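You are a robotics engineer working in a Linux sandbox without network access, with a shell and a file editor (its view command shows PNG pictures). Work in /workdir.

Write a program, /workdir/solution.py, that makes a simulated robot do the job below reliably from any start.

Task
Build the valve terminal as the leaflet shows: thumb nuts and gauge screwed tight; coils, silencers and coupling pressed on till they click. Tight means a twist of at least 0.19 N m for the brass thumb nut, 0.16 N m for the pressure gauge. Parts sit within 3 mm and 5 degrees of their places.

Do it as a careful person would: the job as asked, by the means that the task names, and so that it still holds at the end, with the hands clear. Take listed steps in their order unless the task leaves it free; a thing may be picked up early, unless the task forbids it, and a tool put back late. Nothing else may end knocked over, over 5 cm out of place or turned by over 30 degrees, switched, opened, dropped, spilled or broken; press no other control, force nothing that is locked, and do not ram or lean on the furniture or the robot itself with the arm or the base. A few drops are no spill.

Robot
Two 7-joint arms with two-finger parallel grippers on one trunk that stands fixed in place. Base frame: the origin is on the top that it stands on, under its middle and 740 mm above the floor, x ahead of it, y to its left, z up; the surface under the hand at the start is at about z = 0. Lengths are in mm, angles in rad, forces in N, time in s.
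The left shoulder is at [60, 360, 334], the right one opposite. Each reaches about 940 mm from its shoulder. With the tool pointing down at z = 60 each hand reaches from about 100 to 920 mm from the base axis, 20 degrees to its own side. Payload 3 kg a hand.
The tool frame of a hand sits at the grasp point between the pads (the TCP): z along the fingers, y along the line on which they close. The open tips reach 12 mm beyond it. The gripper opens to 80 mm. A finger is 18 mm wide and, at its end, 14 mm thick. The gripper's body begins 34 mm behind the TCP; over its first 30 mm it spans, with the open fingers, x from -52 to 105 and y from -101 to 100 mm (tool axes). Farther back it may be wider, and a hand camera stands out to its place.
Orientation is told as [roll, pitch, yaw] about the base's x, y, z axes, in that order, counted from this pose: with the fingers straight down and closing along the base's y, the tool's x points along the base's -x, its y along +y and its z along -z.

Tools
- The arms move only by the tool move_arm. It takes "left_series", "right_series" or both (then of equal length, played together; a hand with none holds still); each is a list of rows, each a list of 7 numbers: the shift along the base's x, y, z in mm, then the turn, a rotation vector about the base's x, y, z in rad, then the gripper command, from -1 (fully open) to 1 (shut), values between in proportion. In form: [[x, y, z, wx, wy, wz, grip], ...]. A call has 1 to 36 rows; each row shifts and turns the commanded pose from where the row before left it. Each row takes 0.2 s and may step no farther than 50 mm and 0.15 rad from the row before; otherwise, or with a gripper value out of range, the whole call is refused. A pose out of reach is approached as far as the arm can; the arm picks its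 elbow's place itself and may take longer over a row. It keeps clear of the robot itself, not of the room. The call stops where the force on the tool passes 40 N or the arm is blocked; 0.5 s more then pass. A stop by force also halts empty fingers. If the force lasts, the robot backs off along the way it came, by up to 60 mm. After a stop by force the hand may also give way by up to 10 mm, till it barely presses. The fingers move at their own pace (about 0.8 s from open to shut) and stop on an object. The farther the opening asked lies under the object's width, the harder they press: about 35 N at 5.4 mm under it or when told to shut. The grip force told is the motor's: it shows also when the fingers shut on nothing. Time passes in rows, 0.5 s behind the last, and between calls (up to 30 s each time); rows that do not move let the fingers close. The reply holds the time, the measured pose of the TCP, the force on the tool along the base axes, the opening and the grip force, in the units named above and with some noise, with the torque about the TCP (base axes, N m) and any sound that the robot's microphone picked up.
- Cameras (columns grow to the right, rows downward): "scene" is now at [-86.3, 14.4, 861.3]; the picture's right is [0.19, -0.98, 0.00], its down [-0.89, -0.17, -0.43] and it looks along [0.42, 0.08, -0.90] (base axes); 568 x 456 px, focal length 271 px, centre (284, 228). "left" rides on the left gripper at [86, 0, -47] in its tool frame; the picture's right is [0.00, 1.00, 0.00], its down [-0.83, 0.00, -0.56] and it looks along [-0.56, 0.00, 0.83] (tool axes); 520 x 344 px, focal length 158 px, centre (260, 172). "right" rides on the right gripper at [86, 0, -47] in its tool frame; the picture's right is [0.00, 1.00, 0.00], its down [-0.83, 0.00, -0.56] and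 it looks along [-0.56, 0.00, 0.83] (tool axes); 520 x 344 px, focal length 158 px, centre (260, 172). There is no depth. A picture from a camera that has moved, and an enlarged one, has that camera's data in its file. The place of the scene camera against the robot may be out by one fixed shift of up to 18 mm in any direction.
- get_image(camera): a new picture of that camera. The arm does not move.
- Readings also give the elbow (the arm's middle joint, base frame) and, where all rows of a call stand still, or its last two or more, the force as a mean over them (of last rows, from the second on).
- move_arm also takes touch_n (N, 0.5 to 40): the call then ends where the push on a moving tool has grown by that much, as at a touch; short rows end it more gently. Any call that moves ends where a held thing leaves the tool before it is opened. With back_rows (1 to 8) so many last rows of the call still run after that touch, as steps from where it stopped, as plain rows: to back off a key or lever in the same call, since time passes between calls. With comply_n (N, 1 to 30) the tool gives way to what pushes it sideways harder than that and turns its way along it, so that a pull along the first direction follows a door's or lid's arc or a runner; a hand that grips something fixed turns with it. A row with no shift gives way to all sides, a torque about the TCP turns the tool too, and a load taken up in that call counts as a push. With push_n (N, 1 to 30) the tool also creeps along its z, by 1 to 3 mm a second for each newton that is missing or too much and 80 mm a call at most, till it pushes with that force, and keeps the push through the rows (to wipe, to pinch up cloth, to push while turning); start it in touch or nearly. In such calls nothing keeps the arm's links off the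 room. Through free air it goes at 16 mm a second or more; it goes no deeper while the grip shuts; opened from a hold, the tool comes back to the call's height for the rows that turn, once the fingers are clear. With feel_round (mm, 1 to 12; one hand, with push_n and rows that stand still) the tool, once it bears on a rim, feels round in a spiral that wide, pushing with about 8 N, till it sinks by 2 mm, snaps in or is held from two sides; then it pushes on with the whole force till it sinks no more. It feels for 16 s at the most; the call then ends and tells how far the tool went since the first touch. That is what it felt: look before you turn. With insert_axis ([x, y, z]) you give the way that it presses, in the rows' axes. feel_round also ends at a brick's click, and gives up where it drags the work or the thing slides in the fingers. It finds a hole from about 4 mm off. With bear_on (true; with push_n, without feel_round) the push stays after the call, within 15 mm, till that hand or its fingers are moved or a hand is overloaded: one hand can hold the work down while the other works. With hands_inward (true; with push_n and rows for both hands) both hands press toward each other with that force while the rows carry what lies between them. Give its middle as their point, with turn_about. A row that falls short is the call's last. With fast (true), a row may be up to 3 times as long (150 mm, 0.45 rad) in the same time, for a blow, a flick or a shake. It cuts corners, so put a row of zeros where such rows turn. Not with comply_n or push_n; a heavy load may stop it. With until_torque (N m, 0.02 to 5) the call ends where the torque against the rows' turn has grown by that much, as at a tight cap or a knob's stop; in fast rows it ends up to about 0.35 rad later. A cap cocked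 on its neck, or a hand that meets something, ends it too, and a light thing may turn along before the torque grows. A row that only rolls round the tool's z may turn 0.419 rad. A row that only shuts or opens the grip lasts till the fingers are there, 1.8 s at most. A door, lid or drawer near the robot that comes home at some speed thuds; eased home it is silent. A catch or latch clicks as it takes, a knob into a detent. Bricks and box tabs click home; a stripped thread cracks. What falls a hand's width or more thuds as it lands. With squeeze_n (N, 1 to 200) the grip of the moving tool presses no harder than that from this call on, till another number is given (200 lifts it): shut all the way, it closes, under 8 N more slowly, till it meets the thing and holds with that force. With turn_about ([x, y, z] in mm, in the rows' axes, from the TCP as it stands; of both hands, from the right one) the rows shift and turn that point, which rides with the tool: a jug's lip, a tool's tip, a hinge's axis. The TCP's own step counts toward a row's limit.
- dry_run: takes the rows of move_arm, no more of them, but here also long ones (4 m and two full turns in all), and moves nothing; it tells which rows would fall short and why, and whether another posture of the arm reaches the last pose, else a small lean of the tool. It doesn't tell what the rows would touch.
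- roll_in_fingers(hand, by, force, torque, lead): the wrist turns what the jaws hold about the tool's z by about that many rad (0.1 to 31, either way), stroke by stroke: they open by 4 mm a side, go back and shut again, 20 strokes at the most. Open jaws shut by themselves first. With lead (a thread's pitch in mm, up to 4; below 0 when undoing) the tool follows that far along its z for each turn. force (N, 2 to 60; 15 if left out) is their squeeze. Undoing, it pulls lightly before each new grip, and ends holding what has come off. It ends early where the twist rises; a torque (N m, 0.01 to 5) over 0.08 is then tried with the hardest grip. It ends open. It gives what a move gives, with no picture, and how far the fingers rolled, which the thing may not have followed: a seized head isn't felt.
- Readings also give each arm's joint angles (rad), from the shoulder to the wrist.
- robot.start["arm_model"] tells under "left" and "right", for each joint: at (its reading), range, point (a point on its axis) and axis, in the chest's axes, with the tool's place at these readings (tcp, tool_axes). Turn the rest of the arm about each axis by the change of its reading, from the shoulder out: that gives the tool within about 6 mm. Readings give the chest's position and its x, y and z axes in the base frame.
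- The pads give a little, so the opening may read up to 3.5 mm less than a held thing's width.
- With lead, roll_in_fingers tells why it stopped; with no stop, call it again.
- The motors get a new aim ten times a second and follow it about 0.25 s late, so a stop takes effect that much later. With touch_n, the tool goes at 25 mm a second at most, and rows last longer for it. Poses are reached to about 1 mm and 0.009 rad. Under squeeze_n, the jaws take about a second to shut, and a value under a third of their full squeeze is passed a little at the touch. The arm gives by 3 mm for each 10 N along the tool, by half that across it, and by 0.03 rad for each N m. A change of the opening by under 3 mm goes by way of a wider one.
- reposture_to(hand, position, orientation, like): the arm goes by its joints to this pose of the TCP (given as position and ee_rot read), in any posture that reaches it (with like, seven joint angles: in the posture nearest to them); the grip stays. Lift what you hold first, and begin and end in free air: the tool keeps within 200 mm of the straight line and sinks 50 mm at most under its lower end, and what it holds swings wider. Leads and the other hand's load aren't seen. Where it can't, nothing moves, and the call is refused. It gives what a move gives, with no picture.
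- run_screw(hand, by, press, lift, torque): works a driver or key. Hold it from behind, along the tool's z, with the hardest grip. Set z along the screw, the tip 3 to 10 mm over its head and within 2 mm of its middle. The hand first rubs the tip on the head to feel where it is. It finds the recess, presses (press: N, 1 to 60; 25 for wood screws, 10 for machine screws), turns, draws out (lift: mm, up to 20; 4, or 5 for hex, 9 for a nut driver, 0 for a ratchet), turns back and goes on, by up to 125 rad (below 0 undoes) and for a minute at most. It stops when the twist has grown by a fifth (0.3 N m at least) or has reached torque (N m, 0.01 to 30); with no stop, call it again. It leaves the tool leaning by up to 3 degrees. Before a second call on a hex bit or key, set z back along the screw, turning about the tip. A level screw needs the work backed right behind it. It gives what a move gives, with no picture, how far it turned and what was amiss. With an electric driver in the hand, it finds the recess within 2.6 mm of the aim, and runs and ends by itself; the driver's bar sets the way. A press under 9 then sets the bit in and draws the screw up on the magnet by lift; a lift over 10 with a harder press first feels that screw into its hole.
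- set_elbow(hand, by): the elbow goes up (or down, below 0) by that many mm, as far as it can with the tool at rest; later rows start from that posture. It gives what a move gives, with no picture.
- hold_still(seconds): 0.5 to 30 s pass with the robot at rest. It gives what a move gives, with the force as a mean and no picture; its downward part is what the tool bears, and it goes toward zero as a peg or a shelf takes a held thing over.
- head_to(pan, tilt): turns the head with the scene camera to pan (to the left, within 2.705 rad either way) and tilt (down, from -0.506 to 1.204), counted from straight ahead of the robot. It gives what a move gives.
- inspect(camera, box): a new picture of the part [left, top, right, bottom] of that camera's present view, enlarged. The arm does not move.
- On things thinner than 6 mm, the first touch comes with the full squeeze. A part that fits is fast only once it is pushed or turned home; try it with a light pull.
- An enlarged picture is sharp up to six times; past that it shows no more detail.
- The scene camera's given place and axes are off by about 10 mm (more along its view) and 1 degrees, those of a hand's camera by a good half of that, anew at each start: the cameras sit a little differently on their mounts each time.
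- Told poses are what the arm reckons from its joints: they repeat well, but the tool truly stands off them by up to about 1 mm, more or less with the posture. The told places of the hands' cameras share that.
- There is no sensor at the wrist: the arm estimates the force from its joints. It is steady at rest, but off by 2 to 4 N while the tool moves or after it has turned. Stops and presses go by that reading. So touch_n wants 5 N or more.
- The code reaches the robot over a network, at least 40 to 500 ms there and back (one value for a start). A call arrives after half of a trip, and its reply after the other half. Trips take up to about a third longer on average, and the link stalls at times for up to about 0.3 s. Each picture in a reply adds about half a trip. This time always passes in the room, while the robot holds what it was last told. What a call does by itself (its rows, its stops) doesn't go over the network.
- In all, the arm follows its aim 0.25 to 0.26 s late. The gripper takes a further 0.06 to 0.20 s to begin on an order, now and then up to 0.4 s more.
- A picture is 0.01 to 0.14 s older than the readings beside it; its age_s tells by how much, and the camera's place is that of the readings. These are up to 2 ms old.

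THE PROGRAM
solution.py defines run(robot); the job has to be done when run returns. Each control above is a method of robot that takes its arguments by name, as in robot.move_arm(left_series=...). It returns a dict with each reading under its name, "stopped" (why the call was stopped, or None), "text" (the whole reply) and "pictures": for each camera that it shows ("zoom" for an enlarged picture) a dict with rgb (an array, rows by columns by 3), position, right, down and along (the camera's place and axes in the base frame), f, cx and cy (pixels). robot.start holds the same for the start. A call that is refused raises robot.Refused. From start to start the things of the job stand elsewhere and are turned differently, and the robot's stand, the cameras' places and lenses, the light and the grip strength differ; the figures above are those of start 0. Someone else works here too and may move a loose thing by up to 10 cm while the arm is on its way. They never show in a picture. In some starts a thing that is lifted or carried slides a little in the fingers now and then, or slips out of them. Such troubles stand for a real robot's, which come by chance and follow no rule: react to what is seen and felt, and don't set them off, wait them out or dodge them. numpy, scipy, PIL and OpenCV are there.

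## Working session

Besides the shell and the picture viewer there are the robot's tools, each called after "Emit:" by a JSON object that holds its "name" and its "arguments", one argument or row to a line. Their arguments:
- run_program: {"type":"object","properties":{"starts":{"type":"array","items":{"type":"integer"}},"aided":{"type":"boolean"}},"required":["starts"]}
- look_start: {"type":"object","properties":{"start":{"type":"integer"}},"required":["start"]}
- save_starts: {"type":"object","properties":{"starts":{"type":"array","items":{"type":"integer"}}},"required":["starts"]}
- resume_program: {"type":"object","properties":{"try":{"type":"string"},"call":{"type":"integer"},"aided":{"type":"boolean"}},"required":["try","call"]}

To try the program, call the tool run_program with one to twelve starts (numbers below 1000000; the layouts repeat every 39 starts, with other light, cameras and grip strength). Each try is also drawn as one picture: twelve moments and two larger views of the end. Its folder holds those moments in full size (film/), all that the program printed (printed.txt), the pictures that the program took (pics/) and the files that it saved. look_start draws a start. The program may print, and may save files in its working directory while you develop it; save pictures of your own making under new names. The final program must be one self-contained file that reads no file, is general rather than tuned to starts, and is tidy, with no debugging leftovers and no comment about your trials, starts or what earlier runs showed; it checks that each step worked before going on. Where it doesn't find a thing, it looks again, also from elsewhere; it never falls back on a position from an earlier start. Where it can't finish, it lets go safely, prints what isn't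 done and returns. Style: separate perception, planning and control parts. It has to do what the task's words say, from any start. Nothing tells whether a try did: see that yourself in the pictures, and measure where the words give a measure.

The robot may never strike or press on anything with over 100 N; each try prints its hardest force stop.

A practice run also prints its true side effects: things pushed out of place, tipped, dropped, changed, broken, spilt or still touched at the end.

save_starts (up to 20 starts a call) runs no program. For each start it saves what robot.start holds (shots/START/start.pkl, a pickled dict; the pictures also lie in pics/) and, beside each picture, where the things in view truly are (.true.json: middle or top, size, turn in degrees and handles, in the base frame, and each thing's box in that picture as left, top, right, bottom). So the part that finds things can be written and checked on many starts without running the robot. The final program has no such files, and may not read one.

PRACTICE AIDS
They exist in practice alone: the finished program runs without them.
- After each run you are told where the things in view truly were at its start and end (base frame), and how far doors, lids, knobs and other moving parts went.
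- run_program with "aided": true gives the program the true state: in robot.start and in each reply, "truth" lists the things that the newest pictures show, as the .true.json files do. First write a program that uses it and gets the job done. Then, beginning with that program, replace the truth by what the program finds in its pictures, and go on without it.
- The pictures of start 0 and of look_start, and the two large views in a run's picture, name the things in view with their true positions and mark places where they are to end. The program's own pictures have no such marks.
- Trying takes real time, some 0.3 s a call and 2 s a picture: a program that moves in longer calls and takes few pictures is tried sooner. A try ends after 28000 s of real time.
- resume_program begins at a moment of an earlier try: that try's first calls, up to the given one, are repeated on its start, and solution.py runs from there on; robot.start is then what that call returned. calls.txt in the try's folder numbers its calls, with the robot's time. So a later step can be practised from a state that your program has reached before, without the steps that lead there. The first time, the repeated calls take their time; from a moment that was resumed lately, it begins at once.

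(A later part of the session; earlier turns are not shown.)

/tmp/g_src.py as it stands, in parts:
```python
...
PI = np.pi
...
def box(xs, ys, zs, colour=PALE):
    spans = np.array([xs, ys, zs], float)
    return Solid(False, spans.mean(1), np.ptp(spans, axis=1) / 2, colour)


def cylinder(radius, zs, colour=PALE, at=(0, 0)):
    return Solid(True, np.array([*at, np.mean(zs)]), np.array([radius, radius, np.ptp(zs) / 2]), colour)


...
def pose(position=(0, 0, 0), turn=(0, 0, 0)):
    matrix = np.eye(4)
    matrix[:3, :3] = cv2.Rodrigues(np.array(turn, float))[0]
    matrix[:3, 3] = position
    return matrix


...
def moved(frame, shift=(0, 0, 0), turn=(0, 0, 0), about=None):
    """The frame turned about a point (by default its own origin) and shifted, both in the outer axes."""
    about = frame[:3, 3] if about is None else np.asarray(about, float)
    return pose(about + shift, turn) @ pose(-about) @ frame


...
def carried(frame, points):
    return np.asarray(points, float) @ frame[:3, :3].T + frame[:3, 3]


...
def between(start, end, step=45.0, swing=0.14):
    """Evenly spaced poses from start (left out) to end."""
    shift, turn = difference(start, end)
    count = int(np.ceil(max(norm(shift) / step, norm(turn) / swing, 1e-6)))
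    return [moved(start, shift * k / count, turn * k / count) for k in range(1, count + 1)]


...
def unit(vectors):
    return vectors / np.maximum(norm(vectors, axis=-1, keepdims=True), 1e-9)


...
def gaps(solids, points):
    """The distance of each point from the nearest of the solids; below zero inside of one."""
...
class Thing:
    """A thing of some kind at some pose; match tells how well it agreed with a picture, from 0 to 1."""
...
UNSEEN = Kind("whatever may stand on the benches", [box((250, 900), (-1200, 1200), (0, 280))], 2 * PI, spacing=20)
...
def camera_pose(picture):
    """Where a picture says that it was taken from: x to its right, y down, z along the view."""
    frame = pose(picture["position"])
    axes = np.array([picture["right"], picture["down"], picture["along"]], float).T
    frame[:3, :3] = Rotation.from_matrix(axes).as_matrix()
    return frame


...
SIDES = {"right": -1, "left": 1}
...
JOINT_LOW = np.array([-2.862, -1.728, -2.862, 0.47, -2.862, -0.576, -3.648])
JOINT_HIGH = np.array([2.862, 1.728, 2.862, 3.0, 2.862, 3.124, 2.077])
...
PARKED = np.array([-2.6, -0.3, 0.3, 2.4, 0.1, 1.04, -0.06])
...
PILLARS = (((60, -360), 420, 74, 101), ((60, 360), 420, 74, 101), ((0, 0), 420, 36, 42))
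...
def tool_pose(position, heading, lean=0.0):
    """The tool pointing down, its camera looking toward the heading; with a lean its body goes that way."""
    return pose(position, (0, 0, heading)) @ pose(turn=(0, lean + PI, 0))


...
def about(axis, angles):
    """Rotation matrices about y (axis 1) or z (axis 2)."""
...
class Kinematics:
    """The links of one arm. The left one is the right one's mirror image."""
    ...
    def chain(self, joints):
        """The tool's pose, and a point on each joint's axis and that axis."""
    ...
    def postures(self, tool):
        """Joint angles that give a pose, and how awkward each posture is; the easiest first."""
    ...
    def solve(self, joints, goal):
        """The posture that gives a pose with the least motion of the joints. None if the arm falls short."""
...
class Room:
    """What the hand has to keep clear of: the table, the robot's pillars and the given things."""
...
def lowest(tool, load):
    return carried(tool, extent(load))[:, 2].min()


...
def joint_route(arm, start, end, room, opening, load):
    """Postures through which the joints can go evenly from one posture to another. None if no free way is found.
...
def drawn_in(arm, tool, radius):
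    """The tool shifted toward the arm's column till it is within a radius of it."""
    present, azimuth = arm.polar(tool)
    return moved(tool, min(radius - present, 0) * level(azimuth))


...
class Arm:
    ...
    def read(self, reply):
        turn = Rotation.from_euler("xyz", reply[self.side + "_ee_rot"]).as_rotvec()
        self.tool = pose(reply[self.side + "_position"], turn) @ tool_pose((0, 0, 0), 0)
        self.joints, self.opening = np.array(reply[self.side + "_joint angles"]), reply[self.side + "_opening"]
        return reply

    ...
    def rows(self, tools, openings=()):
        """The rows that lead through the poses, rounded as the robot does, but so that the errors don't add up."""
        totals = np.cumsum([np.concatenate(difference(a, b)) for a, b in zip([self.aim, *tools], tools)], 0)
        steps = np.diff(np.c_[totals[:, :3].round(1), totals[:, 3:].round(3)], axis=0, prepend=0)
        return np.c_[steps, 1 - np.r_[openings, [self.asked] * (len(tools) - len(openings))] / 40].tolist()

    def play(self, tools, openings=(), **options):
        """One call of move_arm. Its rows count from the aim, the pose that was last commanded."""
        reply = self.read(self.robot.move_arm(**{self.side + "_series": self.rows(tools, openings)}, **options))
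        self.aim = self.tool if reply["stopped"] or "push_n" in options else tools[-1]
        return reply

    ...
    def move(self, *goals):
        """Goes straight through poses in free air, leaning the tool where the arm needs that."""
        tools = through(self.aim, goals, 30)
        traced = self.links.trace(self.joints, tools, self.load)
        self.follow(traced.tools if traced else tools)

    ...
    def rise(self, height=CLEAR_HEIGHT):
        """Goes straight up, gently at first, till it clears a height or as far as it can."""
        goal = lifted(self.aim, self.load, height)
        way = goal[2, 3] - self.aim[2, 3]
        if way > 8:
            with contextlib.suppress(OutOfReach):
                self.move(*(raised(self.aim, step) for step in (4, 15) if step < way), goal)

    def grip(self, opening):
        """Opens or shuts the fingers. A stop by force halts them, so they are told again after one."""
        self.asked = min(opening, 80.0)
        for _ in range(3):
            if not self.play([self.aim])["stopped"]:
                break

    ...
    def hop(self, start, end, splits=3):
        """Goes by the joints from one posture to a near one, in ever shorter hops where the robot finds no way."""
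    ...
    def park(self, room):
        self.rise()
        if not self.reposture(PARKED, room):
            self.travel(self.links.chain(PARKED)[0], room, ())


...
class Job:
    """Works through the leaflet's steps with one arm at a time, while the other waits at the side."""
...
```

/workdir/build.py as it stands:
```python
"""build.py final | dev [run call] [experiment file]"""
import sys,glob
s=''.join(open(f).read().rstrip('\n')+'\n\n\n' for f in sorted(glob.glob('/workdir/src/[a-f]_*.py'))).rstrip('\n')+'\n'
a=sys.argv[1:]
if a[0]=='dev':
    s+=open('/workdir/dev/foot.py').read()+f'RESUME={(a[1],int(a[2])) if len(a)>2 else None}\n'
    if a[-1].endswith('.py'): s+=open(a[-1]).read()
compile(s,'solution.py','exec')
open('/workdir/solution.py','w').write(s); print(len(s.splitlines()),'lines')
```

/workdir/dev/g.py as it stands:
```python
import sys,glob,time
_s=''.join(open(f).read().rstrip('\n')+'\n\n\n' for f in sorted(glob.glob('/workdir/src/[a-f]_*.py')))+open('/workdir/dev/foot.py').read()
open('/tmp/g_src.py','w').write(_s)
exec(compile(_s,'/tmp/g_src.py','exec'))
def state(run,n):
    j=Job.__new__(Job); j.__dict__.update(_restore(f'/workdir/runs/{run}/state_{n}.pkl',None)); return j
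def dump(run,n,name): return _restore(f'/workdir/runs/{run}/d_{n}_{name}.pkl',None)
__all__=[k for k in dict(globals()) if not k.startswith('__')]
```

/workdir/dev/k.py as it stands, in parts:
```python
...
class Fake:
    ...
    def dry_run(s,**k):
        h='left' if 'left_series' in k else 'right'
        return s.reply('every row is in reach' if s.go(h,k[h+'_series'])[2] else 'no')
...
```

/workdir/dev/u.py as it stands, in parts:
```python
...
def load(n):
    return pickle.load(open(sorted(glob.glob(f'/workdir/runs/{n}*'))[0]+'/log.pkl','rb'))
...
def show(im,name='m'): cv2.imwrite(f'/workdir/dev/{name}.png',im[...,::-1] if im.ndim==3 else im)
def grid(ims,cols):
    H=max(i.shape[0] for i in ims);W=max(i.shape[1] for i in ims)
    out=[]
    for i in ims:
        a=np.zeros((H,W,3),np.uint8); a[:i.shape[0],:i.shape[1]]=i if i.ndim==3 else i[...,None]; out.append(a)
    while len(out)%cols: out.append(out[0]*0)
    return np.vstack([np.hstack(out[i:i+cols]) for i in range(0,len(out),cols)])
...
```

View /workdir/dev/m.png

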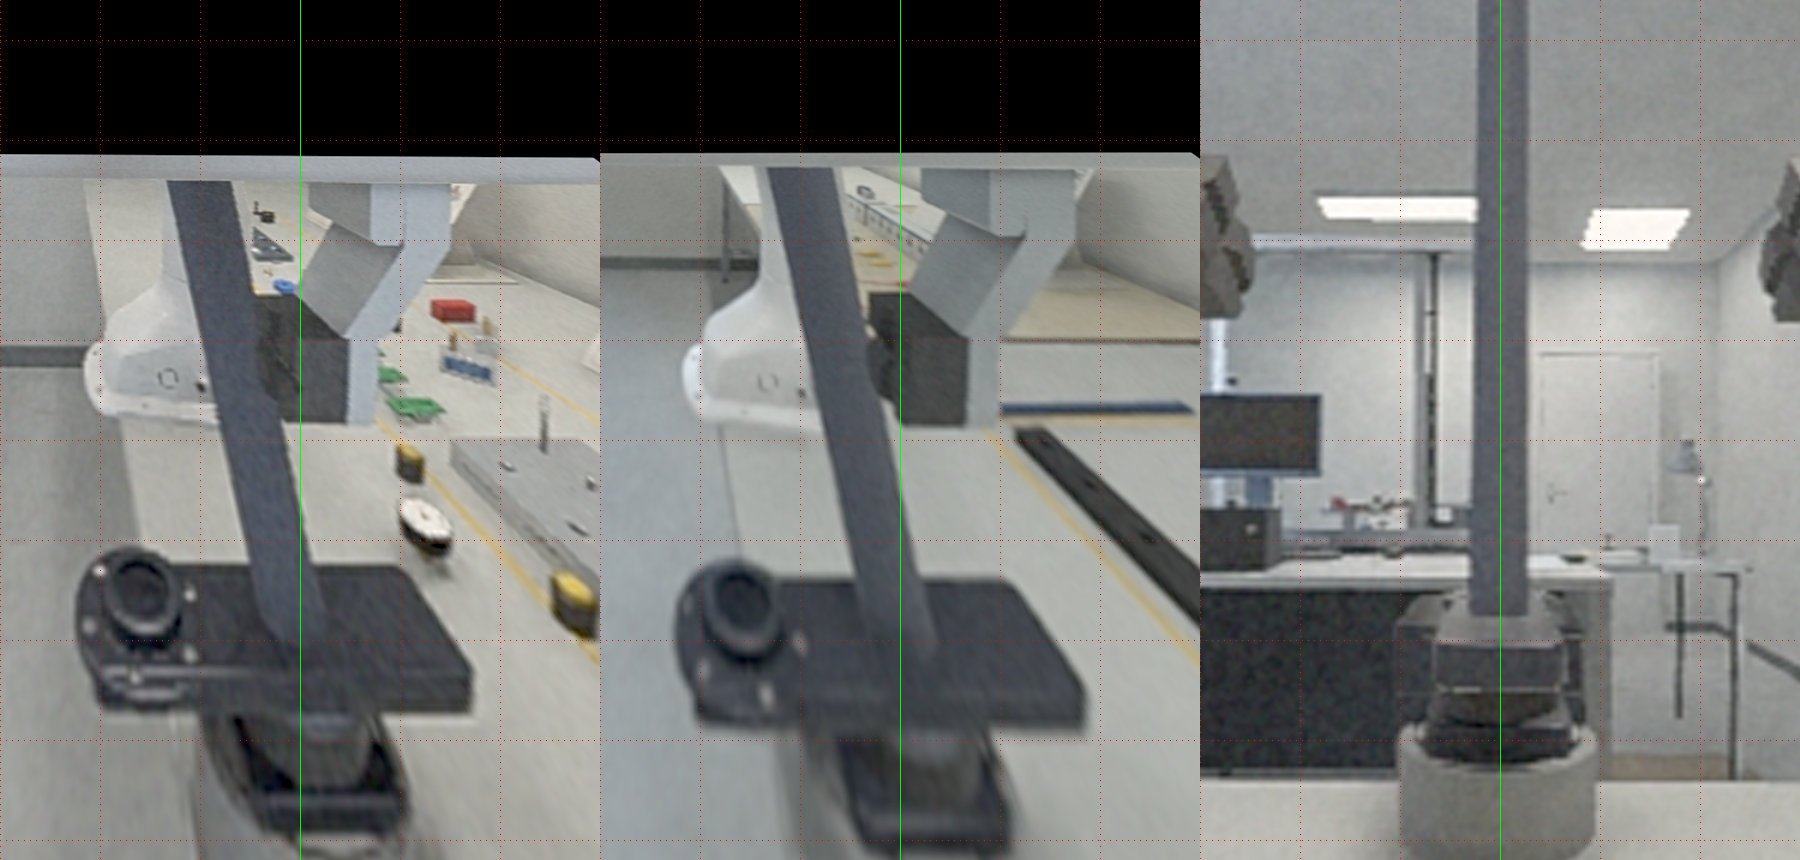

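```bash
cd /workdir/dev && export OMP_NUM_THREADS=1 OPENBLAS_NUM_THREADS=1 && cat > balls.py <<'E'
LB={0:[(0,0,-190,56),(0,0,-150,56),(0,-15,-110,56),(0,-40,-65,56),(0,-72,0,58),(0,-20,0,56)],
1:[(0,72,0,58),(0,20,0,56),(0,40,65,56),(0,15,110,56),(0,0,150,56),(0,0,195,56)],
2:[(0,0,235,56),(40,25,275,56),(82.5,55,316,57)],
3:[(0,-55,0,57),(0,0,0,55),(-42,-25,42,56),(-82.5,0,85,56),(-82.5,0,125,56)],
4:[(0,0,-215,56),(0,45,-175,42),(0,80,-125,28),(0,88,-85,28),(0,90,-45,34),(0,84,0,47),(0,45,0,45)],
5:[(0,-8,0,50),(-45,0,0,48),(-88,0,-40,46),(-88,0,0,46),(-88,0,45,45),(-88,0,85,45)]}
def frames(K,q):
    turns=list(itertools.accumulate((about(2-k%2,a) for k,a in enumerate(q)),np.matmul))
    T,p,_=K.chain(q); out=[]
    for k in range(6):
        F=np.eye(4); F[:3,:3]=K.mirror@turns[k]; F[:3,3]=p[k]; out.append(F)
    return out+[T]
def balls(K,q,ks):
    F=frames(K,q)
    return np.vstack([np.c_[carried(F[k],np.array(LB[k])[:,:3]),np.array(LB[k])[:,3],[k]*len(LB[k]),range(len(LB[k]))] for k in ks])
E
cat > t53.py <<'E'
from g import *
import pickle,sys
from u import show,grid
exec(open('balls.py').read())
S=pickle.load(open('/workdir/runs/026_start18/shots.pkl','rb'))
s=pickle.load(open('/workdir/shots/3/start.pkl','rb'))
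L=[S[5],S[11],(s['pictures']['scene'],{h:np.array(s[h+'_joint angles']) for h in SIDES}),S[2],S[9],S[1]]
ims=[]
for p,q in L:
    z=680/np.shape(p['rgb'])[1]; im=cv2.resize(np.array(p['rgb'],np.uint8),None,fx=z,fy=z); H,W=im.shape[:2]
    px=np.indices((H,W))[::-1].reshape(2,-1).T/z; d=unit(np.c_[px-(p['cx'],p['cy']),np.full(len(px),p['f'])]); m=np.zeros(len(px),bool)
    for h in SIDES:
        B=balls(Kinematics(h),q[h],range(6)); c=carried(inv(camera_pose(p)),B[:,:3])
        for cc,r in zip(c,B[:,3]): t=d@cc; m|=(t>0)&(cc@cc-t*t<r*r)
    m=m.reshape(H,W).astype(np.uint8); im[(m-cv2.erode(m,np.ones((3,3))))>0]=(255,0,0); ims.append(im)
show(grid(ims,3))
E
python t53.py
```

```text
(no output)
```

View /workdir/dev/m.png

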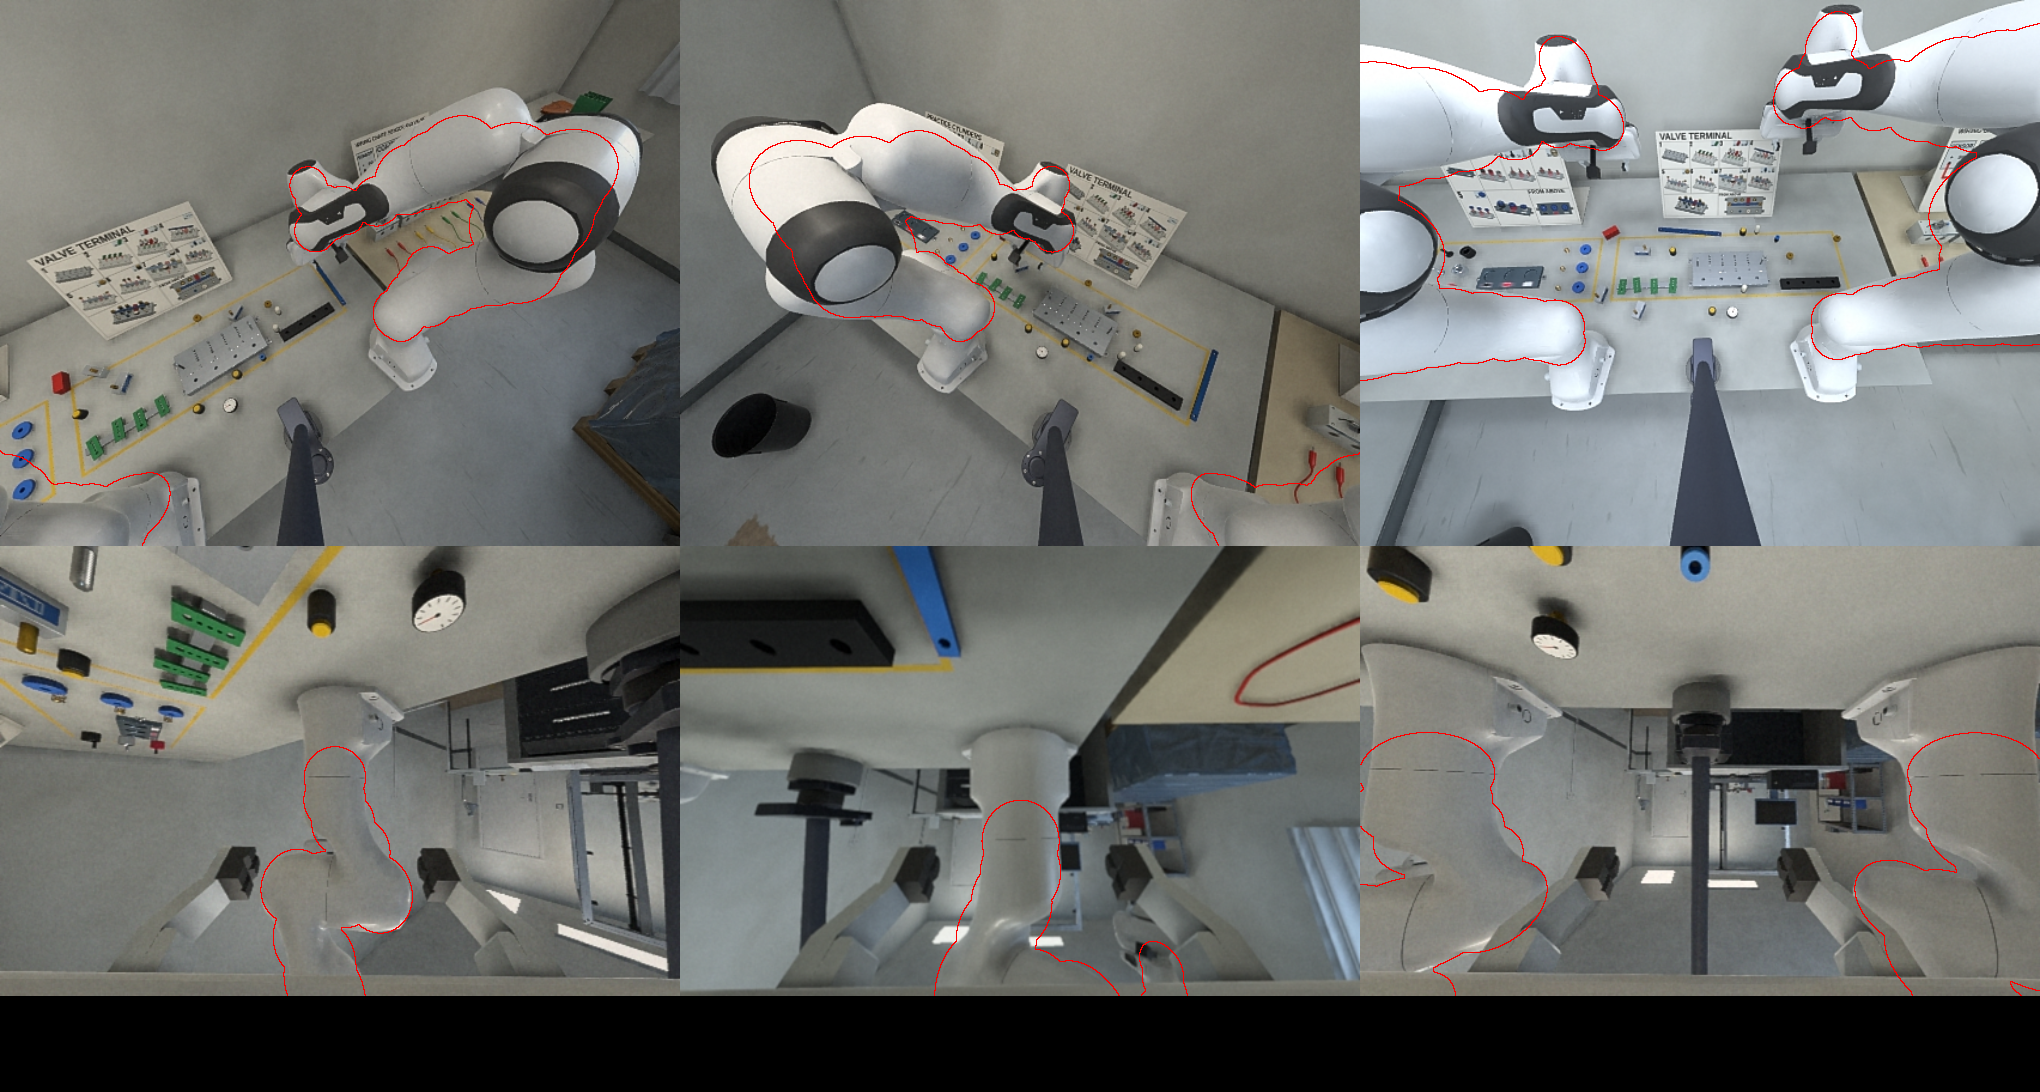

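```bash
cd /workdir/dev && export OMP_NUM_THREADS=1 OPENBLAS_NUM_THREADS=1 && cat >> balls.py <<'E'
from scipy.spatial.distance import cdist
LB[6]=[(0,0,-128,46),(-62,0,-122,26),(83,0,-58,22),(88,0,-76,20),(50,0,-76,20),(-34,0,-62,20),(-34,0,-85,20)]+[(0,y,z,26) for y in (-78,-39,0,39,78) for z in (-57,-80)]+[(0,y,z,r) for y in (-28,28) for z,r in ((2,12),(-20,15))]
TR={'foot':[cylinder(50,(0,58))],'hinge':[box((-45,45),(-40,40),(58,88))],'plate':[box((-110,70),(-27,27),(88,108))]}
for s,y in (('R',-360),('L',360)): TR['base'+s]=[cylinder(72,(0,60),at=(60,y)),cylinder(60,(0,140),at=(60,y)),box((-94,60),(y-66,y+66),(0,90)),box((-94,85),(y-92,y+92),(0,12))]
ROD=np.c_[np.linspace((0,0,100),(-160,0,835),50),[15]*50]
KK={s:Kinematics(s) for s in SIDES}; PB={s:balls(KK[o],PARKED,range(7)) for s,o in itertools.permutations(SIDES)}
def gapsof(s,q):
    B=balls(KK[s],q,range(7)); O=B[B[:,4]>=3]; R={}
    for n,S in TR.items(): d=gaps(S,O[:,:3])-O[:,3]; k=d.argmin(); R[n]=(d[k],int(O[k,4]),int(O[k,5]),0)
    for n,S,O in (('rod',ROD,O),('other',PB[s],O),('self',B[B[:,4]<2],B[B[:,4]>=4][2:])):
        d=cdist(O[:,:3],S[:,:3])-O[:,3,None]-S[:,3]; k,j=np.unravel_index(d.argmin(),d.shape); R[n]=(d[k,j],int(O[k,4]),int(O[k,5]),int(j))
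    return sorted([(round(float(v[0]),1),n,*v[1:]) for n,v in R.items()])
E
cat > t54.py <<'E'
from g import *
import pickle,collections
exec(open('balls.py').read())
rng=np.random.default_rng(1); C=collections.defaultdict(list); t0=time.time()
dirs=[unit(np.array(d,float)) for d in itertools.product((-1,0,1),(-1,0,1),(0,1)) if any(d)]
while time.time()-t0<240:
    s=rng.choice(list(SIDES)); K=KK[s]
    T=tool_pose((rng.uniform(-20,220),rng.uniform(-480,480),rng.uniform(25,150)),rng.uniform(-PI,PI),rng.choice([0,0,0,.3,-.3,.6,-.5,.8,1.0]))
    if lowest(T,None)<12 or min(norm(T[:2,3]-p[0]) for p in PILLARS)<95: continue
    Q,c=K.postures(T)
    if not len(Q): continue
    q=Q[rng.integers(min(len(Q),25))]; G=gapsof(s,q)
    if not -22<G[0][0]<-5: continue
    g=G[0]; key=(g[1][:4] if g[1][:4]!='base' else 'own' if g[1][4]==s[0].upper() else 'far',g[2],0 if g[2]<6 else np.searchsorted([0,1,4,6,16],g[3]))
    if len(C[key])>=5: continue
    best=None
    for d in dirs:
        qq=q
        for L in range(20,121,20):
            qq=K.solve(qq,moved(T,L*d))
            if qq is None: break
            if gapsof(s,qq)[0][0]>45:
                if np.minimum(qq-JOINT_LOW,JOINT_HIGH-qq).min()>.12 and (best is None or L<best[0]): best=(L,qq)
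                break
    if best: C[key].append((str(s),best[1].round(4).tolist(),(T[:3,3]-K.chain(best[1])[0][:3,3]).round(1).tolist()))
print({k:len(v) for k,v in sorted(C.items())}); L=sum(C.values(),[]); print(len(L))
pickle.dump(L,open('/workdir/dev/probes.pkl','wb'))
E
python t54.py | sed 's/np.int64//g'
```

```text
{('far', 4, 0): 0, ('far', 5, 0): 1, ('far', 6, (1)): 5, ('far', 6, (2)): 5, ('far', 6, (3)): 0, ('far', 6, (4)): 5, ('far', 6, (5)): 5, ('foot', 6, (1)): 0, ('foot', 6, (2)): 2, ('foot', 6, (4)): 0, ('hing', 6, (1)): 5, ('hing', 6, (2)): 5, ('hing', 6, (3)): 1, ('hing', 6, (4)): 5, ('othe', 4, 0): 5, ('othe', 5, 0): 5, ('othe', 6, (1)): 5, ('othe', 6, (2)): 5, ('othe', 6, (4)): 5, ('own', 4, 0): 5, ('own', 5, 0): 4, ('own', 6, (1)): 5, ('own', 6, (2)): 5, ('own', 6, (4)): 5, ('own', 6, (5)): 5, ('plat', 4, 0): 4, ('plat', 5, 0): 5, ('plat', 6, (0)): 5, ('plat', 6, (1)): 5, ('plat', 6, (2)): 5, ('plat', 6, (3)): 5, ('plat', 6, (4)): 5, ('plat', 6, (5)): 5, ('rod', 3, 0): 5, ('rod', 4, 0): 5, ('rod', 5, 0): 5, ('rod', 6, (0)): 5, ('rod', 6, (1)): 5, ('rod', 6, (2)): 5, ('rod', 6, (4)): 5, ('self', 4, 0): 5, ('self', 5, 0): 5, ('self', 6, (1)): 5, ('self', 6, (2)): 5, ('self', 6, (4)): 5}
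192
```

```bash
cd /workdir/dev && export OMP_NUM_THREADS=1 OPENBLAS_NUM_THREADS=1 && python - <<'E'
import pickle,random
L=pickle.load(open('probes.pkl','rb')); random.seed(0); random.shuffle(L)
N=[1,2,18,8,11,12]; D={}
for i,n in enumerate(N):
    s=pickle.load(open(f'/workdir/shots/{n}/start.pkl','rb')); D[tuple(s['left_position']+s['right_position'])]=L[i::6]
print(list(D))
open('x7.py','w').write(open('balls.py').read()+f'PROBES={D}\n'+'''
def experiment(robot):
    global PILLARS
    J=Job(robot); room=Room([Thing(UNSEEN,pose())]); out=[]
    L=PROBES[min(PROBES,key=lambda k:norm(np.array(k)-(robot.start['left_position']+robot.start['right_position'])))]
    for arm in J.arms.values():
        arm.rise(308); arm.move(drawn_in(arm.links, arm.aim, 420)); arm.park(room); arm.grip(40)
    room=Room([Thing(UNSEEN,pose((230,0,0)))]); PILLARS=()
    Kinematics.clears_robot=lambda s,q: gapsof(s.side,q)[0][0]>36
    for s,arm in J.arms.items():
        todo=[p for p in L if p[0]==s]
        while todo:
            p=min(todo,key=lambda p:norm(arm.joints-p[1])); todo.remove(p); q=np.array(p[1])
            try:
                way=joint_route(arm.links,arm.joints,q,room,40,None)
                if not way: out.append(('noway',p)); continue
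                if not all(map(arm.hop,[arm.joints,*way],way)): out.append(('refused',p,arm.joints)); continue
                q0,T0=arm.joints,arm.tool; goal=moved(T0,p[2]); tools=between(T0,goal,12)
                dry=robot.dry_run(**{s+'_series':arm.rows(tools)})['text']
                r=arm.play(tools); out.append(('rows',p,arm.joints,arm.tool,goal,dry,r['text'],r['stopped']))
                arm.aim=arm.tool; arm.play(between(arm.tool,T0,20)); arm.aim=arm.tool
                q1=arm.links.solve(arm.joints,goal)
                if q1 is not None:
                    try: ok=arm.hop(arm.joints,q1,4)
                    except Mishap as e: ok=str(e)
                    out.append(('hop',p,arm.joints,arm.tool,goal,ok))
                    arm.aim=arm.tool; arm.play(between(arm.tool,T0,20)); arm.aim=arm.tool
            except (Mishap,robot.Refused) as e: print('trying again',e)
            _pickle.dump(out,open('probe.pkl','wb'))
        arm.park(room)
''')
E
cd .. && python build.py dev dev/x7.py
```

```text
[(470.8, 253.6, 290.8, 624.8, -303.4, 280.1), (514.8, 433.3, 313.6, 558.9, -57.8, 339.5), (472.6, 468.1, 337.1, 517.7, -27.3, 289.5), (639.7, 230.3, 348.1, 491.2, -234.5, 351.5), (512.6, 192.3, 284.5, 615.4, -313.1, 328.5), (620.7, -52.8, 307.4, 349.1, -396.9, 371.7)]
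2312 lines
```

Emit:
{"name": "run_program", "arguments": {
  "starts": [1,2,18,8,11,12],
  "aided": true
}}

```text
start 1: the program ran to its end; ended at 419 s after 370 calls; force stops 4, the hardest at 49 N; side effects: none; picture: runs/027_start1/film.png
truly, at the start (base frame, mm): seal plate middle [287.0, 193.0, 12.0], turned -85.0 degrees; solenoid valve middle [234.0, 100.0, 26.0], turned -147.0 degrees; seal plate middle [280.0, 254.0, 12.0], turned -90.0 degrees; solenoid valve middle [410.0, 174.0, 26.0], turned 129.0 degrees; seal plate middle [277.0, 309.0, 12.0], turned -87.0 degrees; blanking block middle [510.0, 205.0, 14.0], turned 27.0 degrees; seal plate middle [280.0, 366.0, 12.0], turned -90.0 degrees; solenoid valve middle [412.0, 294.0, 26.0], turned -149.0 degrees; clamp bar middle [341.0, -162.0, 4.0], turned 180.0 degrees; brass thumb nut middle [160.0, -222.0, 8.0], turned -6.0 degrees; brass thumb nut middle [423.0, -230.0, 8.0], turned -15.0 degrees; valve coil middle [449.0, 53.0, 14.0], turned -123.0 degrees; valve coil middle [487.0, -61.0, 14.0], turned -156.0 degrees; valve coil middle [406.0, 372.0, 14.0], turned 97.0 degrees; pressure gauge middle [382.0, -290.0, 17.0], turned 161.0 degrees; silencer middle [480.0, -123.0, 23.0], turned -117.0 degrees
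truly, at the end (base frame, mm): seal plate middle [287.0, 193.0, 12.0], turned -85.0 degrees; solenoid valve middle [256.0, 148.0, 26.0], turned 168.0 degrees; seal plate middle [280.0, 254.0, 12.0], turned -90.0 degrees; solenoid valve middle [410.0, 174.0, 26.0], turned 129.0 degrees; seal plate middle [277.0, 309.0, 12.0], turned -87.0 degrees; blanking block middle [510.0, 205.0, 14.0], turned 27.0 degrees; seal plate middle [280.0, 366.0, 12.0], turned -90.0 degrees; solenoid valve middle [412.0, 294.0, 26.0], turned -149.0 degrees; clamp bar middle [341.0, -162.0, 4.0], turned 180.0 degrees; brass thumb nut middle [160.0, -222.0, 8.0], turned -6.0 degrees; brass thumb nut middle [423.0, -230.0, 8.0], turned -15.0 degrees; valve coil middle [449.0, 53.0, 14.0], turned -123.0 degrees; valve coil middle [487.0, -61.0, 14.0], turned -156.0 degrees; valve coil middle [406.0, 372.0, 14.0], turned 97.0 degrees; pressure gauge middle [382.0, -290.0, 17.0], turned 161.0 degrees; silencer middle [480.0, -123.0, 23.0], turned -117.0 degrees

start 2: the program ran to its end; ended at 266 s after 185 calls; force stops 1, the hardest at 40 N; side effects: none; picture: runs/027_start2/film.png
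truly, at the start (base frame, mm): seal plate middle [280.0, 198.0, 12.0], turned -90.0 degrees; solenoid valve middle [368.0, 211.0, 26.0], turned 25.0 degrees; seal plate middle [280.0, 260.0, 12.0], turned -84.0 degrees; solenoid valve middle [559.0, 295.0, 26.0], turned 149.0 degrees; seal plate middle [276.0, 317.0, 12.0], turned -91.0 degrees; blanking block middle [538.0, 183.0, 14.0], turned 168.0 degrees; seal plate middle [275.0, 360.0, 12.0], turned -87.0 degrees; solenoid valve middle [401.0, 436.0, 26.0], turned 11.0 degrees; clamp bar middle [174.0, -146.0, 4.0], turned -100.0 degrees; brass thumb nut middle [390.0, -204.0, 8.0], turned -140.0 degrees; brass thumb nut middle [438.0, 75.0, 8.0], turned 157.0 degrees; valve coil middle [217.0, 206.0, 14.0], turned 83.0 degrees; valve coil middle [462.0, 217.0, 14.0], turned -156.0 degrees; valve coil middle [457.0, 353.0, 14.0], turned -29.0 degrees; pressure gauge middle [221.0, -160.0, 17.0], turned 72.0 degrees; silencer middle [303.0, -311.0, 23.0], turned -36.0 degrees
truly, at the end (base frame, mm): seal plate middle [280.0, 198.0, 12.0], turned -90.0 degrees; solenoid valve middle [368.0, 211.0, 26.0], turned 25.0 degrees; seal plate middle [280.0, 260.0, 12.0], turned -84.0 degrees; solenoid valve middle [559.0, 295.0, 26.0], turned 149.0 degrees; seal plate middle [276.0, 317.0, 12.0], turned -91.0 degrees; blanking block middle [538.0, 183.0, 14.0], turned 168.0 degrees; seal plate middle [275.0, 360.0, 12.0], turned -87.0 degrees; solenoid valve middle [401.0, 436.0, 26.0], turned 11.0 degrees; clamp bar middle [174.0, -146.0, 4.0], turned -100.0 degrees; brass thumb nut middle [390.0, -204.0, 8.0], turned -140.0 degrees; brass thumb nut middle [438.0, 75.0, 8.0], turned 157.0 degrees; valve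 coil middle [217.0, 206.0, 14.0], turned 83.0 degrees; valve coil middle [462.0, 217.0, 14.0], turned -156.0 degrees; valve coil middle [457.0, 353.0, 14.0], turned -29.0 degrees; pressure gauge middle [217.0, -242.0, 17.0], turned -97.0 degrees; silencer middle [303.0, -311.0, 23.0], turned -36.0 degrees
          ~~~~~~~~~~~~~~^^^^^^^^^^^^^^
  File "solution.py", line 1722, in reposture
    if all(map(self.hop, [self.joints, *way], way)):
       ~~~^^^^^^^^^^^^^^^^^^^^^^^^^^^^^^^^^^^^^^^^^
  File "solution.py", line 1713, in hop
    self.check(reply["stopped"])
    ~~~~~~~~~~^^^^^^^^^^^^^^^^^^
  File "solution.py", line 1613, in check
    raise Mishap(f"the {self.side} arm was stopped: {stopped}")
<run_path>.Mishap: the right arm was stopped: stopped (right hand): the force on the tool passed its limit at 40 N (the readings are from after the stop); the commanded pose is now the measured one

start 18: the program ran to its end; ended at 523 s after 359 calls; force stops 3, the hardest at 50 N; side effects: none; picture: runs/027_start18/film.png
truly, at the start (base frame, mm): seal plate middle [280.0, 294.0, 12.0], turned -85.0 degrees; solenoid valve middle [403.0, 370.0, 26.0], turned 54.0 degrees; seal plate middle [279.0, 351.0, 12.0], turned -88.0 degrees; solenoid valve middle [432.0, 14.0, 26.0], turned 38.0 degrees; seal plate middle [287.0, 404.0, 12.0], turned -90.0 degrees; blanking block middle [504.0, 515.0, 14.0], turned -90.0 degrees; seal plate middle [277.0, 461.0, 12.0], turned -78.0 degrees; solenoid valve middle [482.0, 429.0, 26.0], turned 137.0 degrees; clamp bar middle [373.0, -313.0, 4.0], turned -2.0 degrees; brass thumb nut middle [487.0, 128.0, 8.0], turned -54.0 degrees; brass thumb nut middle [401.0, -89.0, 8.0], turned -89.0 degrees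; valve coil middle [240.0, 89.0, 14.0], turned 50.0 degrees; valve coil middle [214.0, 212.0, 14.0], turned -32.0 degrees; valve coil middle [384.0, 482.0, 14.0], turned -113.0 degrees; pressure gauge middle [169.0, 133.0, 17.0], turned -141.0 degrees; silencer middle [350.0, -106.0, 23.0], turned -17.0 degrees
truly, at the end (base frame, mm): seal plate middle [280.0, 294.0, 12.0], turned -85.0 degrees; solenoid valve middle [403.0, 370.0, 26.0], turned 54.0 degrees; seal plate middle [279.0, 351.0, 12.0], turned -88.0 degrees; solenoid valve middle [432.0, 14.0, 26.0], turned 38.0 degrees; seal plate middle [287.0, 404.0, 12.0], turned -90.0 degrees; blanking block middle [504.0, 515.0, 14.0], turned -90.0 degrees; seal plate middle [277.0, 461.0, 12.0], turned -78.0 degrees; solenoid valve middle [482.0, 429.0, 26.0], turned 137.0 degrees; clamp bar middle [373.0, -313.0, 4.0], turned -2.0 degrees; brass thumb nut middle [487.0, 128.0, 8.0], turned -54.0 degrees; brass thumb nut middle [401.0, -89.0, 8.0], turned -89.0 degrees; valve coil middle [240.0, 89.0, 14.0], turned 50.0 degrees; valve coil middle [214.0, 212.0, 14.0], turned -32.0 degrees; valve coil middle [384.0, 482.0, 14.0], turned -113.0 degrees; pressure gauge middle [169.0, 165.0, 18.0], turned 177.0 degrees; silencer middle [350.0, -106.0, 23.0], turned -17.0 degrees

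start 8: the program ran to its end; ended at 521 s after 395 calls; force stops 0; side effects: none; picture: runs/027_start8/film.png
truly, at the start (base frame, mm): seal plate middle [280.0, 98.0, 12.0], turned -90.0 degrees; solenoid valve middle [423.0, 330.0, 26.0], turned 132.0 degrees; seal plate middle [274.0, 159.0, 12.0], turned -92.0 degrees; solenoid valve middle [421.0, -80.0, 26.0], turned 52.0 degrees; seal plate middle [280.0, 208.0, 12.0], turned -94.0 degrees; blanking block middle [392.0, 256.0, 14.0], turned -79.0 degrees; seal plate middle [280.0, 266.0, 12.0], turned -90.0 degrees; solenoid valve middle [226.0, -60.0, 26.0], turned -18.0 degrees; clamp bar middle [471.0, -275.0, 4.0], turned -88.0 degrees; brass thumb nut middle [412.0, -172.0, 8.0], turned -70.0 degrees; brass thumb nut middle [215.0, -361.0, 8.0], turned 36.0 degrees; valve coil middle [491.0, 198.0, 14.0], turned -96.0 degrees; valve coil middle [226.0, 9.0, 14.0], turned -19.0 degrees; valve coil middle [443.0, 71.0, 14.0], turned -126.0 degrees; pressure gauge middle [383.0, -499.0, 17.0], turned 37.0 degrees; silencer middle [143.0, -92.0, 23.0], turned 35.0 degrees
truly, at the end (base frame, mm): seal plate middle [280.0, 98.0, 12.0], turned -90.0 degrees; solenoid valve middle [423.0, 330.0, 26.0], turned 132.0 degrees; seal plate middle [274.0, 159.0, 12.0], turned -92.0 degrees; solenoid valve middle [421.0, -80.0, 26.0], turned 52.0 degrees; seal plate middle [280.0, 208.0, 12.0], turned -94.0 degrees; blanking block middle [392.0, 256.0, 14.0], turned -79.0 degrees; seal plate middle [280.0, 266.0, 12.0], turned -90.0 degrees; solenoid valve middle [134.0, -38.0, 26.0], turned -73.0 degrees; clamp bar middle [471.0, -275.0, 4.0], turned -88.0 degrees; brass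 thumb nut middle [412.0, -172.0, 8.0], turned -70.0 degrees; brass thumb nut middle [215.0, -361.0, 8.0], turned 36.0 degrees; valve coil middle [491.0, 198.0, 14.0], turned -96.0 degrees; valve coil middle [227.0, -80.0, 14.0], turned -16.0 degrees; valve coil middle [443.0, 71.0, 14.0], turned -126.0 degrees; pressure gauge middle [383.0, -499.0, 17.0], turned 37.0 degrees; silencer middle [181.0, -91.0, 9.0], turned 95.0 degrees

start 11: the program ran to its end; ended at 586 s after 336 calls; force stops 0; side effects: none; picture: runs/027_start11/film.png
truly, at the start (base frame, mm): seal plate middle [272.0, 45.0, 12.0], turned -95.0 degrees; solenoid valve middle [167.0, 104.0, 26.0], turned 46.0 degrees; seal plate middle [276.0, 93.0, 12.0], turned -96.0 degrees; solenoid valve middle [471.0, 120.0, 26.0], turned 16.0 degrees; seal plate middle [283.0, 168.0, 12.0], turned -97.0 degrees; blanking block middle [357.0, 61.0, 14.0], turned 83.0 degrees; seal plate middle [275.0, 219.0, 12.0], turned -83.0 degrees; solenoid valve middle [233.0, -48.0, 26.0], turned 1.0 degrees; clamp bar middle [464.0, -211.0, 4.0], turned 59.0 degrees; brass thumb nut middle [243.0, -260.0, 8.0], turned -54.0 degrees; valve coil middle [459.0, -35.0, 14.0], turned 172.0 degrees; valve coil middle [354.0, 271.0, 14.0], turned -37.0 degrees; valve coil middle [420.0, 194.0, 14.0], turned 126.0 degrees; pressure gauge middle [441.0, -382.0, 17.0], turned -176.0 degrees; silencer middle [488.0, -354.0, 23.0], turned -78.0 degrees; valve leaflet middle [654.0, -141.0, 133.0], turned -88.0 degrees
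truly, at the end (base frame, mm): seal plate middle [272.0, 45.0, 12.0], turned -95.0 degrees; solenoid valve middle [81.0, 101.0, 26.0], turned 14.0 degrees; seal plate middle [276.0, 93.0, 12.0], turned -96.0 degrees; solenoid valve middle [471.0, 120.0, 26.0], turned 16.0 degrees; seal plate middle [283.0, 168.0, 12.0], turned -97.0 degrees; blanking block middle [357.0, 61.0, 14.0], turned 83.0 degrees; seal plate middle [275.0, 219.0, 12.0], turned -83.0 degrees; solenoid valve middle [233.0, -48.0, 26.0], turned 1.0 degrees; clamp bar middle [464.0, -211.0, 4.0], turned 59.0 degrees; brass thumb nut middle [243.0, -260.0, 8.0], turned -54.0 degrees; valve coil middle [459.0, -35.0, 14.0], turned 172.0 degrees; valve coil middle [354.0, 271.0, 14.0], turned -37.0 degrees; valve coil middle [420.0, 194.0, 14.0], turned 126.0 degrees; pressure gauge middle [441.0, -382.0, 17.0], turned -176.0 degrees; silencer middle [162.0, -168.0, 9.0], turned 79.0 degrees; hose coupling middle [212.0, -417.0, 9.0], turned -43.0 degrees

start 12: the program ran to its end; ended at 440 s after 371 calls; force stops 2, the hardest at 50 N; side effects: none; picture: runs/027_start12/film.png
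truly, at the start (base frame, mm): seal plate middle [289.0, 4.0, 12.0], turned -90.0 degrees; solenoid valve middle [491.0, -54.0, 26.0], turned -25.0 degrees; seal plate middle [280.0, 54.0, 12.0], turned -90.0 degrees; solenoid valve middle [488.0, -244.0, 26.0], turned 170.0 degrees; seal plate middle [274.0, 119.0, 12.0], turned -90.0 degrees; blanking block middle [101.0, 192.0, 14.0], turned 93.0 degrees; seal plate middle [284.0, 168.0, 12.0], turned -85.0 degrees; solenoid valve middle [425.0, -184.0, 26.0], turned 151.0 degrees; clamp bar middle [412.0, -560.0, 4.0], turned -86.0 degrees; brass thumb nut middle [417.0, -381.0, 8.0], turned 26.0 degrees; valve coil middle [526.0, 17.0, 14.0], turned -42.0 degrees; valve coil middle [490.0, -151.0, 14.0], turned -163.0 degrees; valve coil middle [121.0, 5.0, 14.0], turned -91.0 degrees; pressure gauge middle [501.0, -470.0, 17.0], turned -31.0 degrees; silencer middle [238.0, -144.0, 23.0], turned -58.0 degrees; silencer middle [243.0, -203.0, 23.0], turned -1.0 degrees
truly, at the end (base frame, mm): seal plate middle [289.0, 4.0, 12.0], turned -90.0 degrees; solenoid valve middle [491.0, -54.0, 26.0], turned -25.0 degrees; seal plate middle [280.0, 54.0, 12.0], turned -90.0 degrees; solenoid valve middle [488.0, -244.0, 26.0], turned 170.0 degrees; seal plate middle [274.0, 119.0, 12.0], turned -90.0 degrees; blanking block middle [101.0, 192.0, 14.0], turned 93.0 degrees; seal plate middle [284.0, 168.0, 12.0], turned -85.0 degrees; solenoid valve middle [425.0, -184.0, 26.0], turned 151.0 degrees; clamp bar middle [412.0, -560.0, 4.0], turned -86.0 degrees; brass thumb nut middle [417.0, -381.0, 8.0], turned 26.0 degrees; valve coil middle [526.0, 17.0, 14.0], turned -42.0 degrees; valve coil middle [490.0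, -151.0, 14.0], turned -163.0 degrees; valve coil middle [121.0, 5.0, 14.0], turned -91.0 degrees; pressure gauge middle [501.0, -470.0, 17.0], turned -31.0 degrees; silencer middle [152.0, -99.0, 9.0], turned -26.0 degrees; silencer middle [243.0, -203.0, 23.0], turned -1.0 degrees
```

```bash
cd /workdir/dev && export OMP_NUM_THREADS=1 OPENBLAS_NUM_THREADS=1 && cat > t55.py <<'E'
from g import *
import pickle,collections,re
exec(open('balls.py').read())
R=sum((pickle.load(open(f,'rb')) for f in sorted(glob.glob('/workdir/runs/027*/probe.pkl'))),[])
print(collections.Counter(r[0] for r in R))
print('refused at',sorted(gapsof(r[1][0],r[2])[0][:3] for r in R if r[0]=='refused'))
C=collections.defaultdict(list)
for r in R:
    if r[0] not in('rows','hop'): continue
    s=r[1][0]; g=gapsof(s,r[2])[0]; short=norm(r[3][:3,3]-r[4][:3,3])
    key=(g[1][:4] if g[1][:4]!='base' else 'own' if g[1][4]==s[0].upper() else 'far',r[0])
    tag=''
    if r[0]=='rows': tag=('!' if r[7] else '')+('' if 'would meet' in r[5] else 'ok' if 'every row' in r[5] else 'j')
    else: tag='!' if isinstance(r[5],str) else 'ok' if r[5] else ''
    C[key].append((g[2],g[3],f"{g[2]}.{g[3]}{'/'+str(g[4]) if g[4] else ''}:{g[0]:.0f}{tag}"))
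for k,v in sorted(C.items()): print(k,' '.join(x[2] for x in sorted(v)))
E
python t55.py
```

```text
Counter({'rows': 147, 'hop': 145, 'noway': 17, 'refused': 2})
refused at [(43.1, 'baseR', 6), (50.0, 'baseL', 6)]
('far', 'hop') 6.1:12 6.1:25 6.1:25 6.1:4 6.2:46 6.2:47 6.3:46 6.7:49 6.8:43 6.8:45 6.8:54 6.15:47 6.15:59ok 6.19:40 6.19:46
('far', 'rows') 6.1:10 6.1:21 6.1:25 6.1:5 6.2:43 6.2:46 6.3:45 6.7:40 6.7:47 6.8:45 6.8:52 6.15:48 6.15:59ok 6.19:39
('foot', 'hop') 6.3:8
('foot', 'rows') 6.3:5
('hing', 'hop') 6.1:-10ok 6.1:-18ok 6.1:-20ok 6.1:-5ok 6.1:-9ok 6.2:-1 6.2:-5 6.2:-8ok 6.3:-14 6.5:-15ok 6.7:-23 6.8:-15ok 6.16:-18ok
('hing', 'rows') 6.1:-10ok 6.1:-17ok 6.1:-20ok 6.1:-5ok 6.1:-8ok 6.2:-6 6.2:-9ok 6.3:-15 6.5:-14ok 6.7:-20 6.16:-19ok
('othe', 'hop') 4.5/3:14 4.5/3:40 4.5/4:21 4.5/4:27ok 4.5/5:22 5.2/4:16 5.2/5:17 6.1/1:16 6.1/1:22 6.1/1:22 6.1/1:25 6.1/3:-15ok 6.2/2:18 6.3/1:25 6.3/3:26 6.7/1:17 6.8/3:24 6.15/2:26 6.16/1:36 6.16/2:21
('othe', 'rows') 4.5/3:13 4.5/3:40 4.5/4:22 4.5/4:27ok 4.5/5:17 5.2/4:15 5.2/5:16 6.1/1:16 6.1/1:19 6.1/1:20 6.1/1:26 6.1/3:-14ok 6.2/2:15 6.3/1:18 6.3/3:26 6.7/1:15 6.8/3:24 6.16/1:32 6.16/2:20
('own', 'hop') 6.1:31 6.2:38 6.2:40 6.2:41 6.2:42 6.2:42 6.2:43 6.2:45 6.7:36 6.8:45 6.8:47 6.8:51 6.15:36 6.15:45 6.16:47 6.17:25 6.17:26 6.17:36
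('own', 'rows') 6.1:28 6.2:37 6.2:39 6.2:40 6.2:42 6.2:44 6.2:44 6.2:44 6.7:34 6.8:43 6.8:43 6.8:47 6.15:35 6.15:39 6.15:44 6.16:46 6.17:24 6.17:25 6.17:37
('plat', 'hop') 4.5:-15ok 5.4:-10 5.4:-2 5.4:-6ok 5.4:2 5.5:-21ok 6.0:-10ok 6.0:-21ok 6.0:-22ok 6.1:-10ok 6.1:-11ok 6.1:-18 6.1:-20ok 6.1:53ok 6.2:-13ok 6.2:-16 6.2:-7ok 6.2:13 6.5:-14ok 6.5:-16ok 6.5:-5 6.6:-1 6.7:-18ok 6.7:-20ok 6.7:-6ok 6.7:-8 6.7:13 6.15:4 6.17:-11ok 6.17:-4ok 6.18:-5 6.18:-9ok 6.19:-6
('plat', 'rows') 4.5:-15ok 5.4:-5 5.4:-6ok 5.4:-9 5.4:1 5.5:-20ok 6.0:-20ok 6.0:-22ok 6.0:-9ok 6.1:-10ok 6.1:-11ok 6.1:-20 6.1:-20ok 6.1:52ok 6.1:9 6.2:-12ok 6.2:-15 6.2:-6ok 6.2:-7 6.2:15 6.3:-12ok 6.5:-13ok 6.5:-16ok 6.5:-6 6.6:-6 6.7:-18ok 6.7:-21ok 6.7:-6 6.7:-6ok 6.7:10 6.7:9ok 6.8:-15ok 6.8:0ok 6.15:-4 6.17:-12ok 6.17:-5ok 6.18:-8ok 6.18:-9ok 6.19:-12ok
('rod', 'hop') 3.1/24:46 3.3/26:14ok 4.5/11:1ok 4.5/12:7ok 4.5/6:11ok 4.5/6:45 4.5/7:3 4.5/8:8 4.6/8:45 5.2/16:1 5.2/6:-0 5.3/11:6 5.4/8:27 5.4/8:30 5.4/9:19 5.4/9:29 6.1/4:-12ok 6.1/4:-6ok 6.1/4:4 6.1/6:-13ok 6.1/6:-17ok 6.2/3:-2 6.2/3:4 6.2/3:6 6.2/4:2 6.2/5:6 6.8/4:5 6.16/5:5 6.16/8:34
('rod', 'rows') 3.1/24:44 3.3/26:11ok 3.3/28:6 4.5/11:1ok 4.5/12:6ok 4.5/6:41 4.5/6:7ok 4.5/7:39 5.2/16:-2 5.2/6:-2 5.3/11:1 5.4/8:23 5.4/8:31 5.4/9:20 5.4/9:26 6.1/4:-0 6.1/4:-13ok 6.1/4:-5ok 6.1/6:-13ok 6.1/6:-17ok 6.2/3:-2 6.2/3:3 6.2/3:6 6.2/4:2 6.2/5:3 6.8/4:6 6.16/5:2 6.16/8:31
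('self', 'hop') 4.3/4:38 4.4/4:22 4.4/4:30ok 5.2/2:39 5.2/4:17 5.2/4:20 5.2/6:21 5.2/6:21 5.2/6:35 6.1/1:36 6.1/1:38 6.1/2:21 6.1/2:23 6.2/3:25 6.8/1:38 6.8/2:45
('self', 'rows') 4.3/4:35 4.4/4:15ok 4.4/4:19ok 5.2/2:38 5.2/4:14ok 5.2/4:21 5.2/6:17 5.2/6:20 5.2/6:34 6.1/1:35 6.1/1:36 6.1/2:20 6.1/2:21 6.2/3:19 6.8/1:32 6.8/2:41
```

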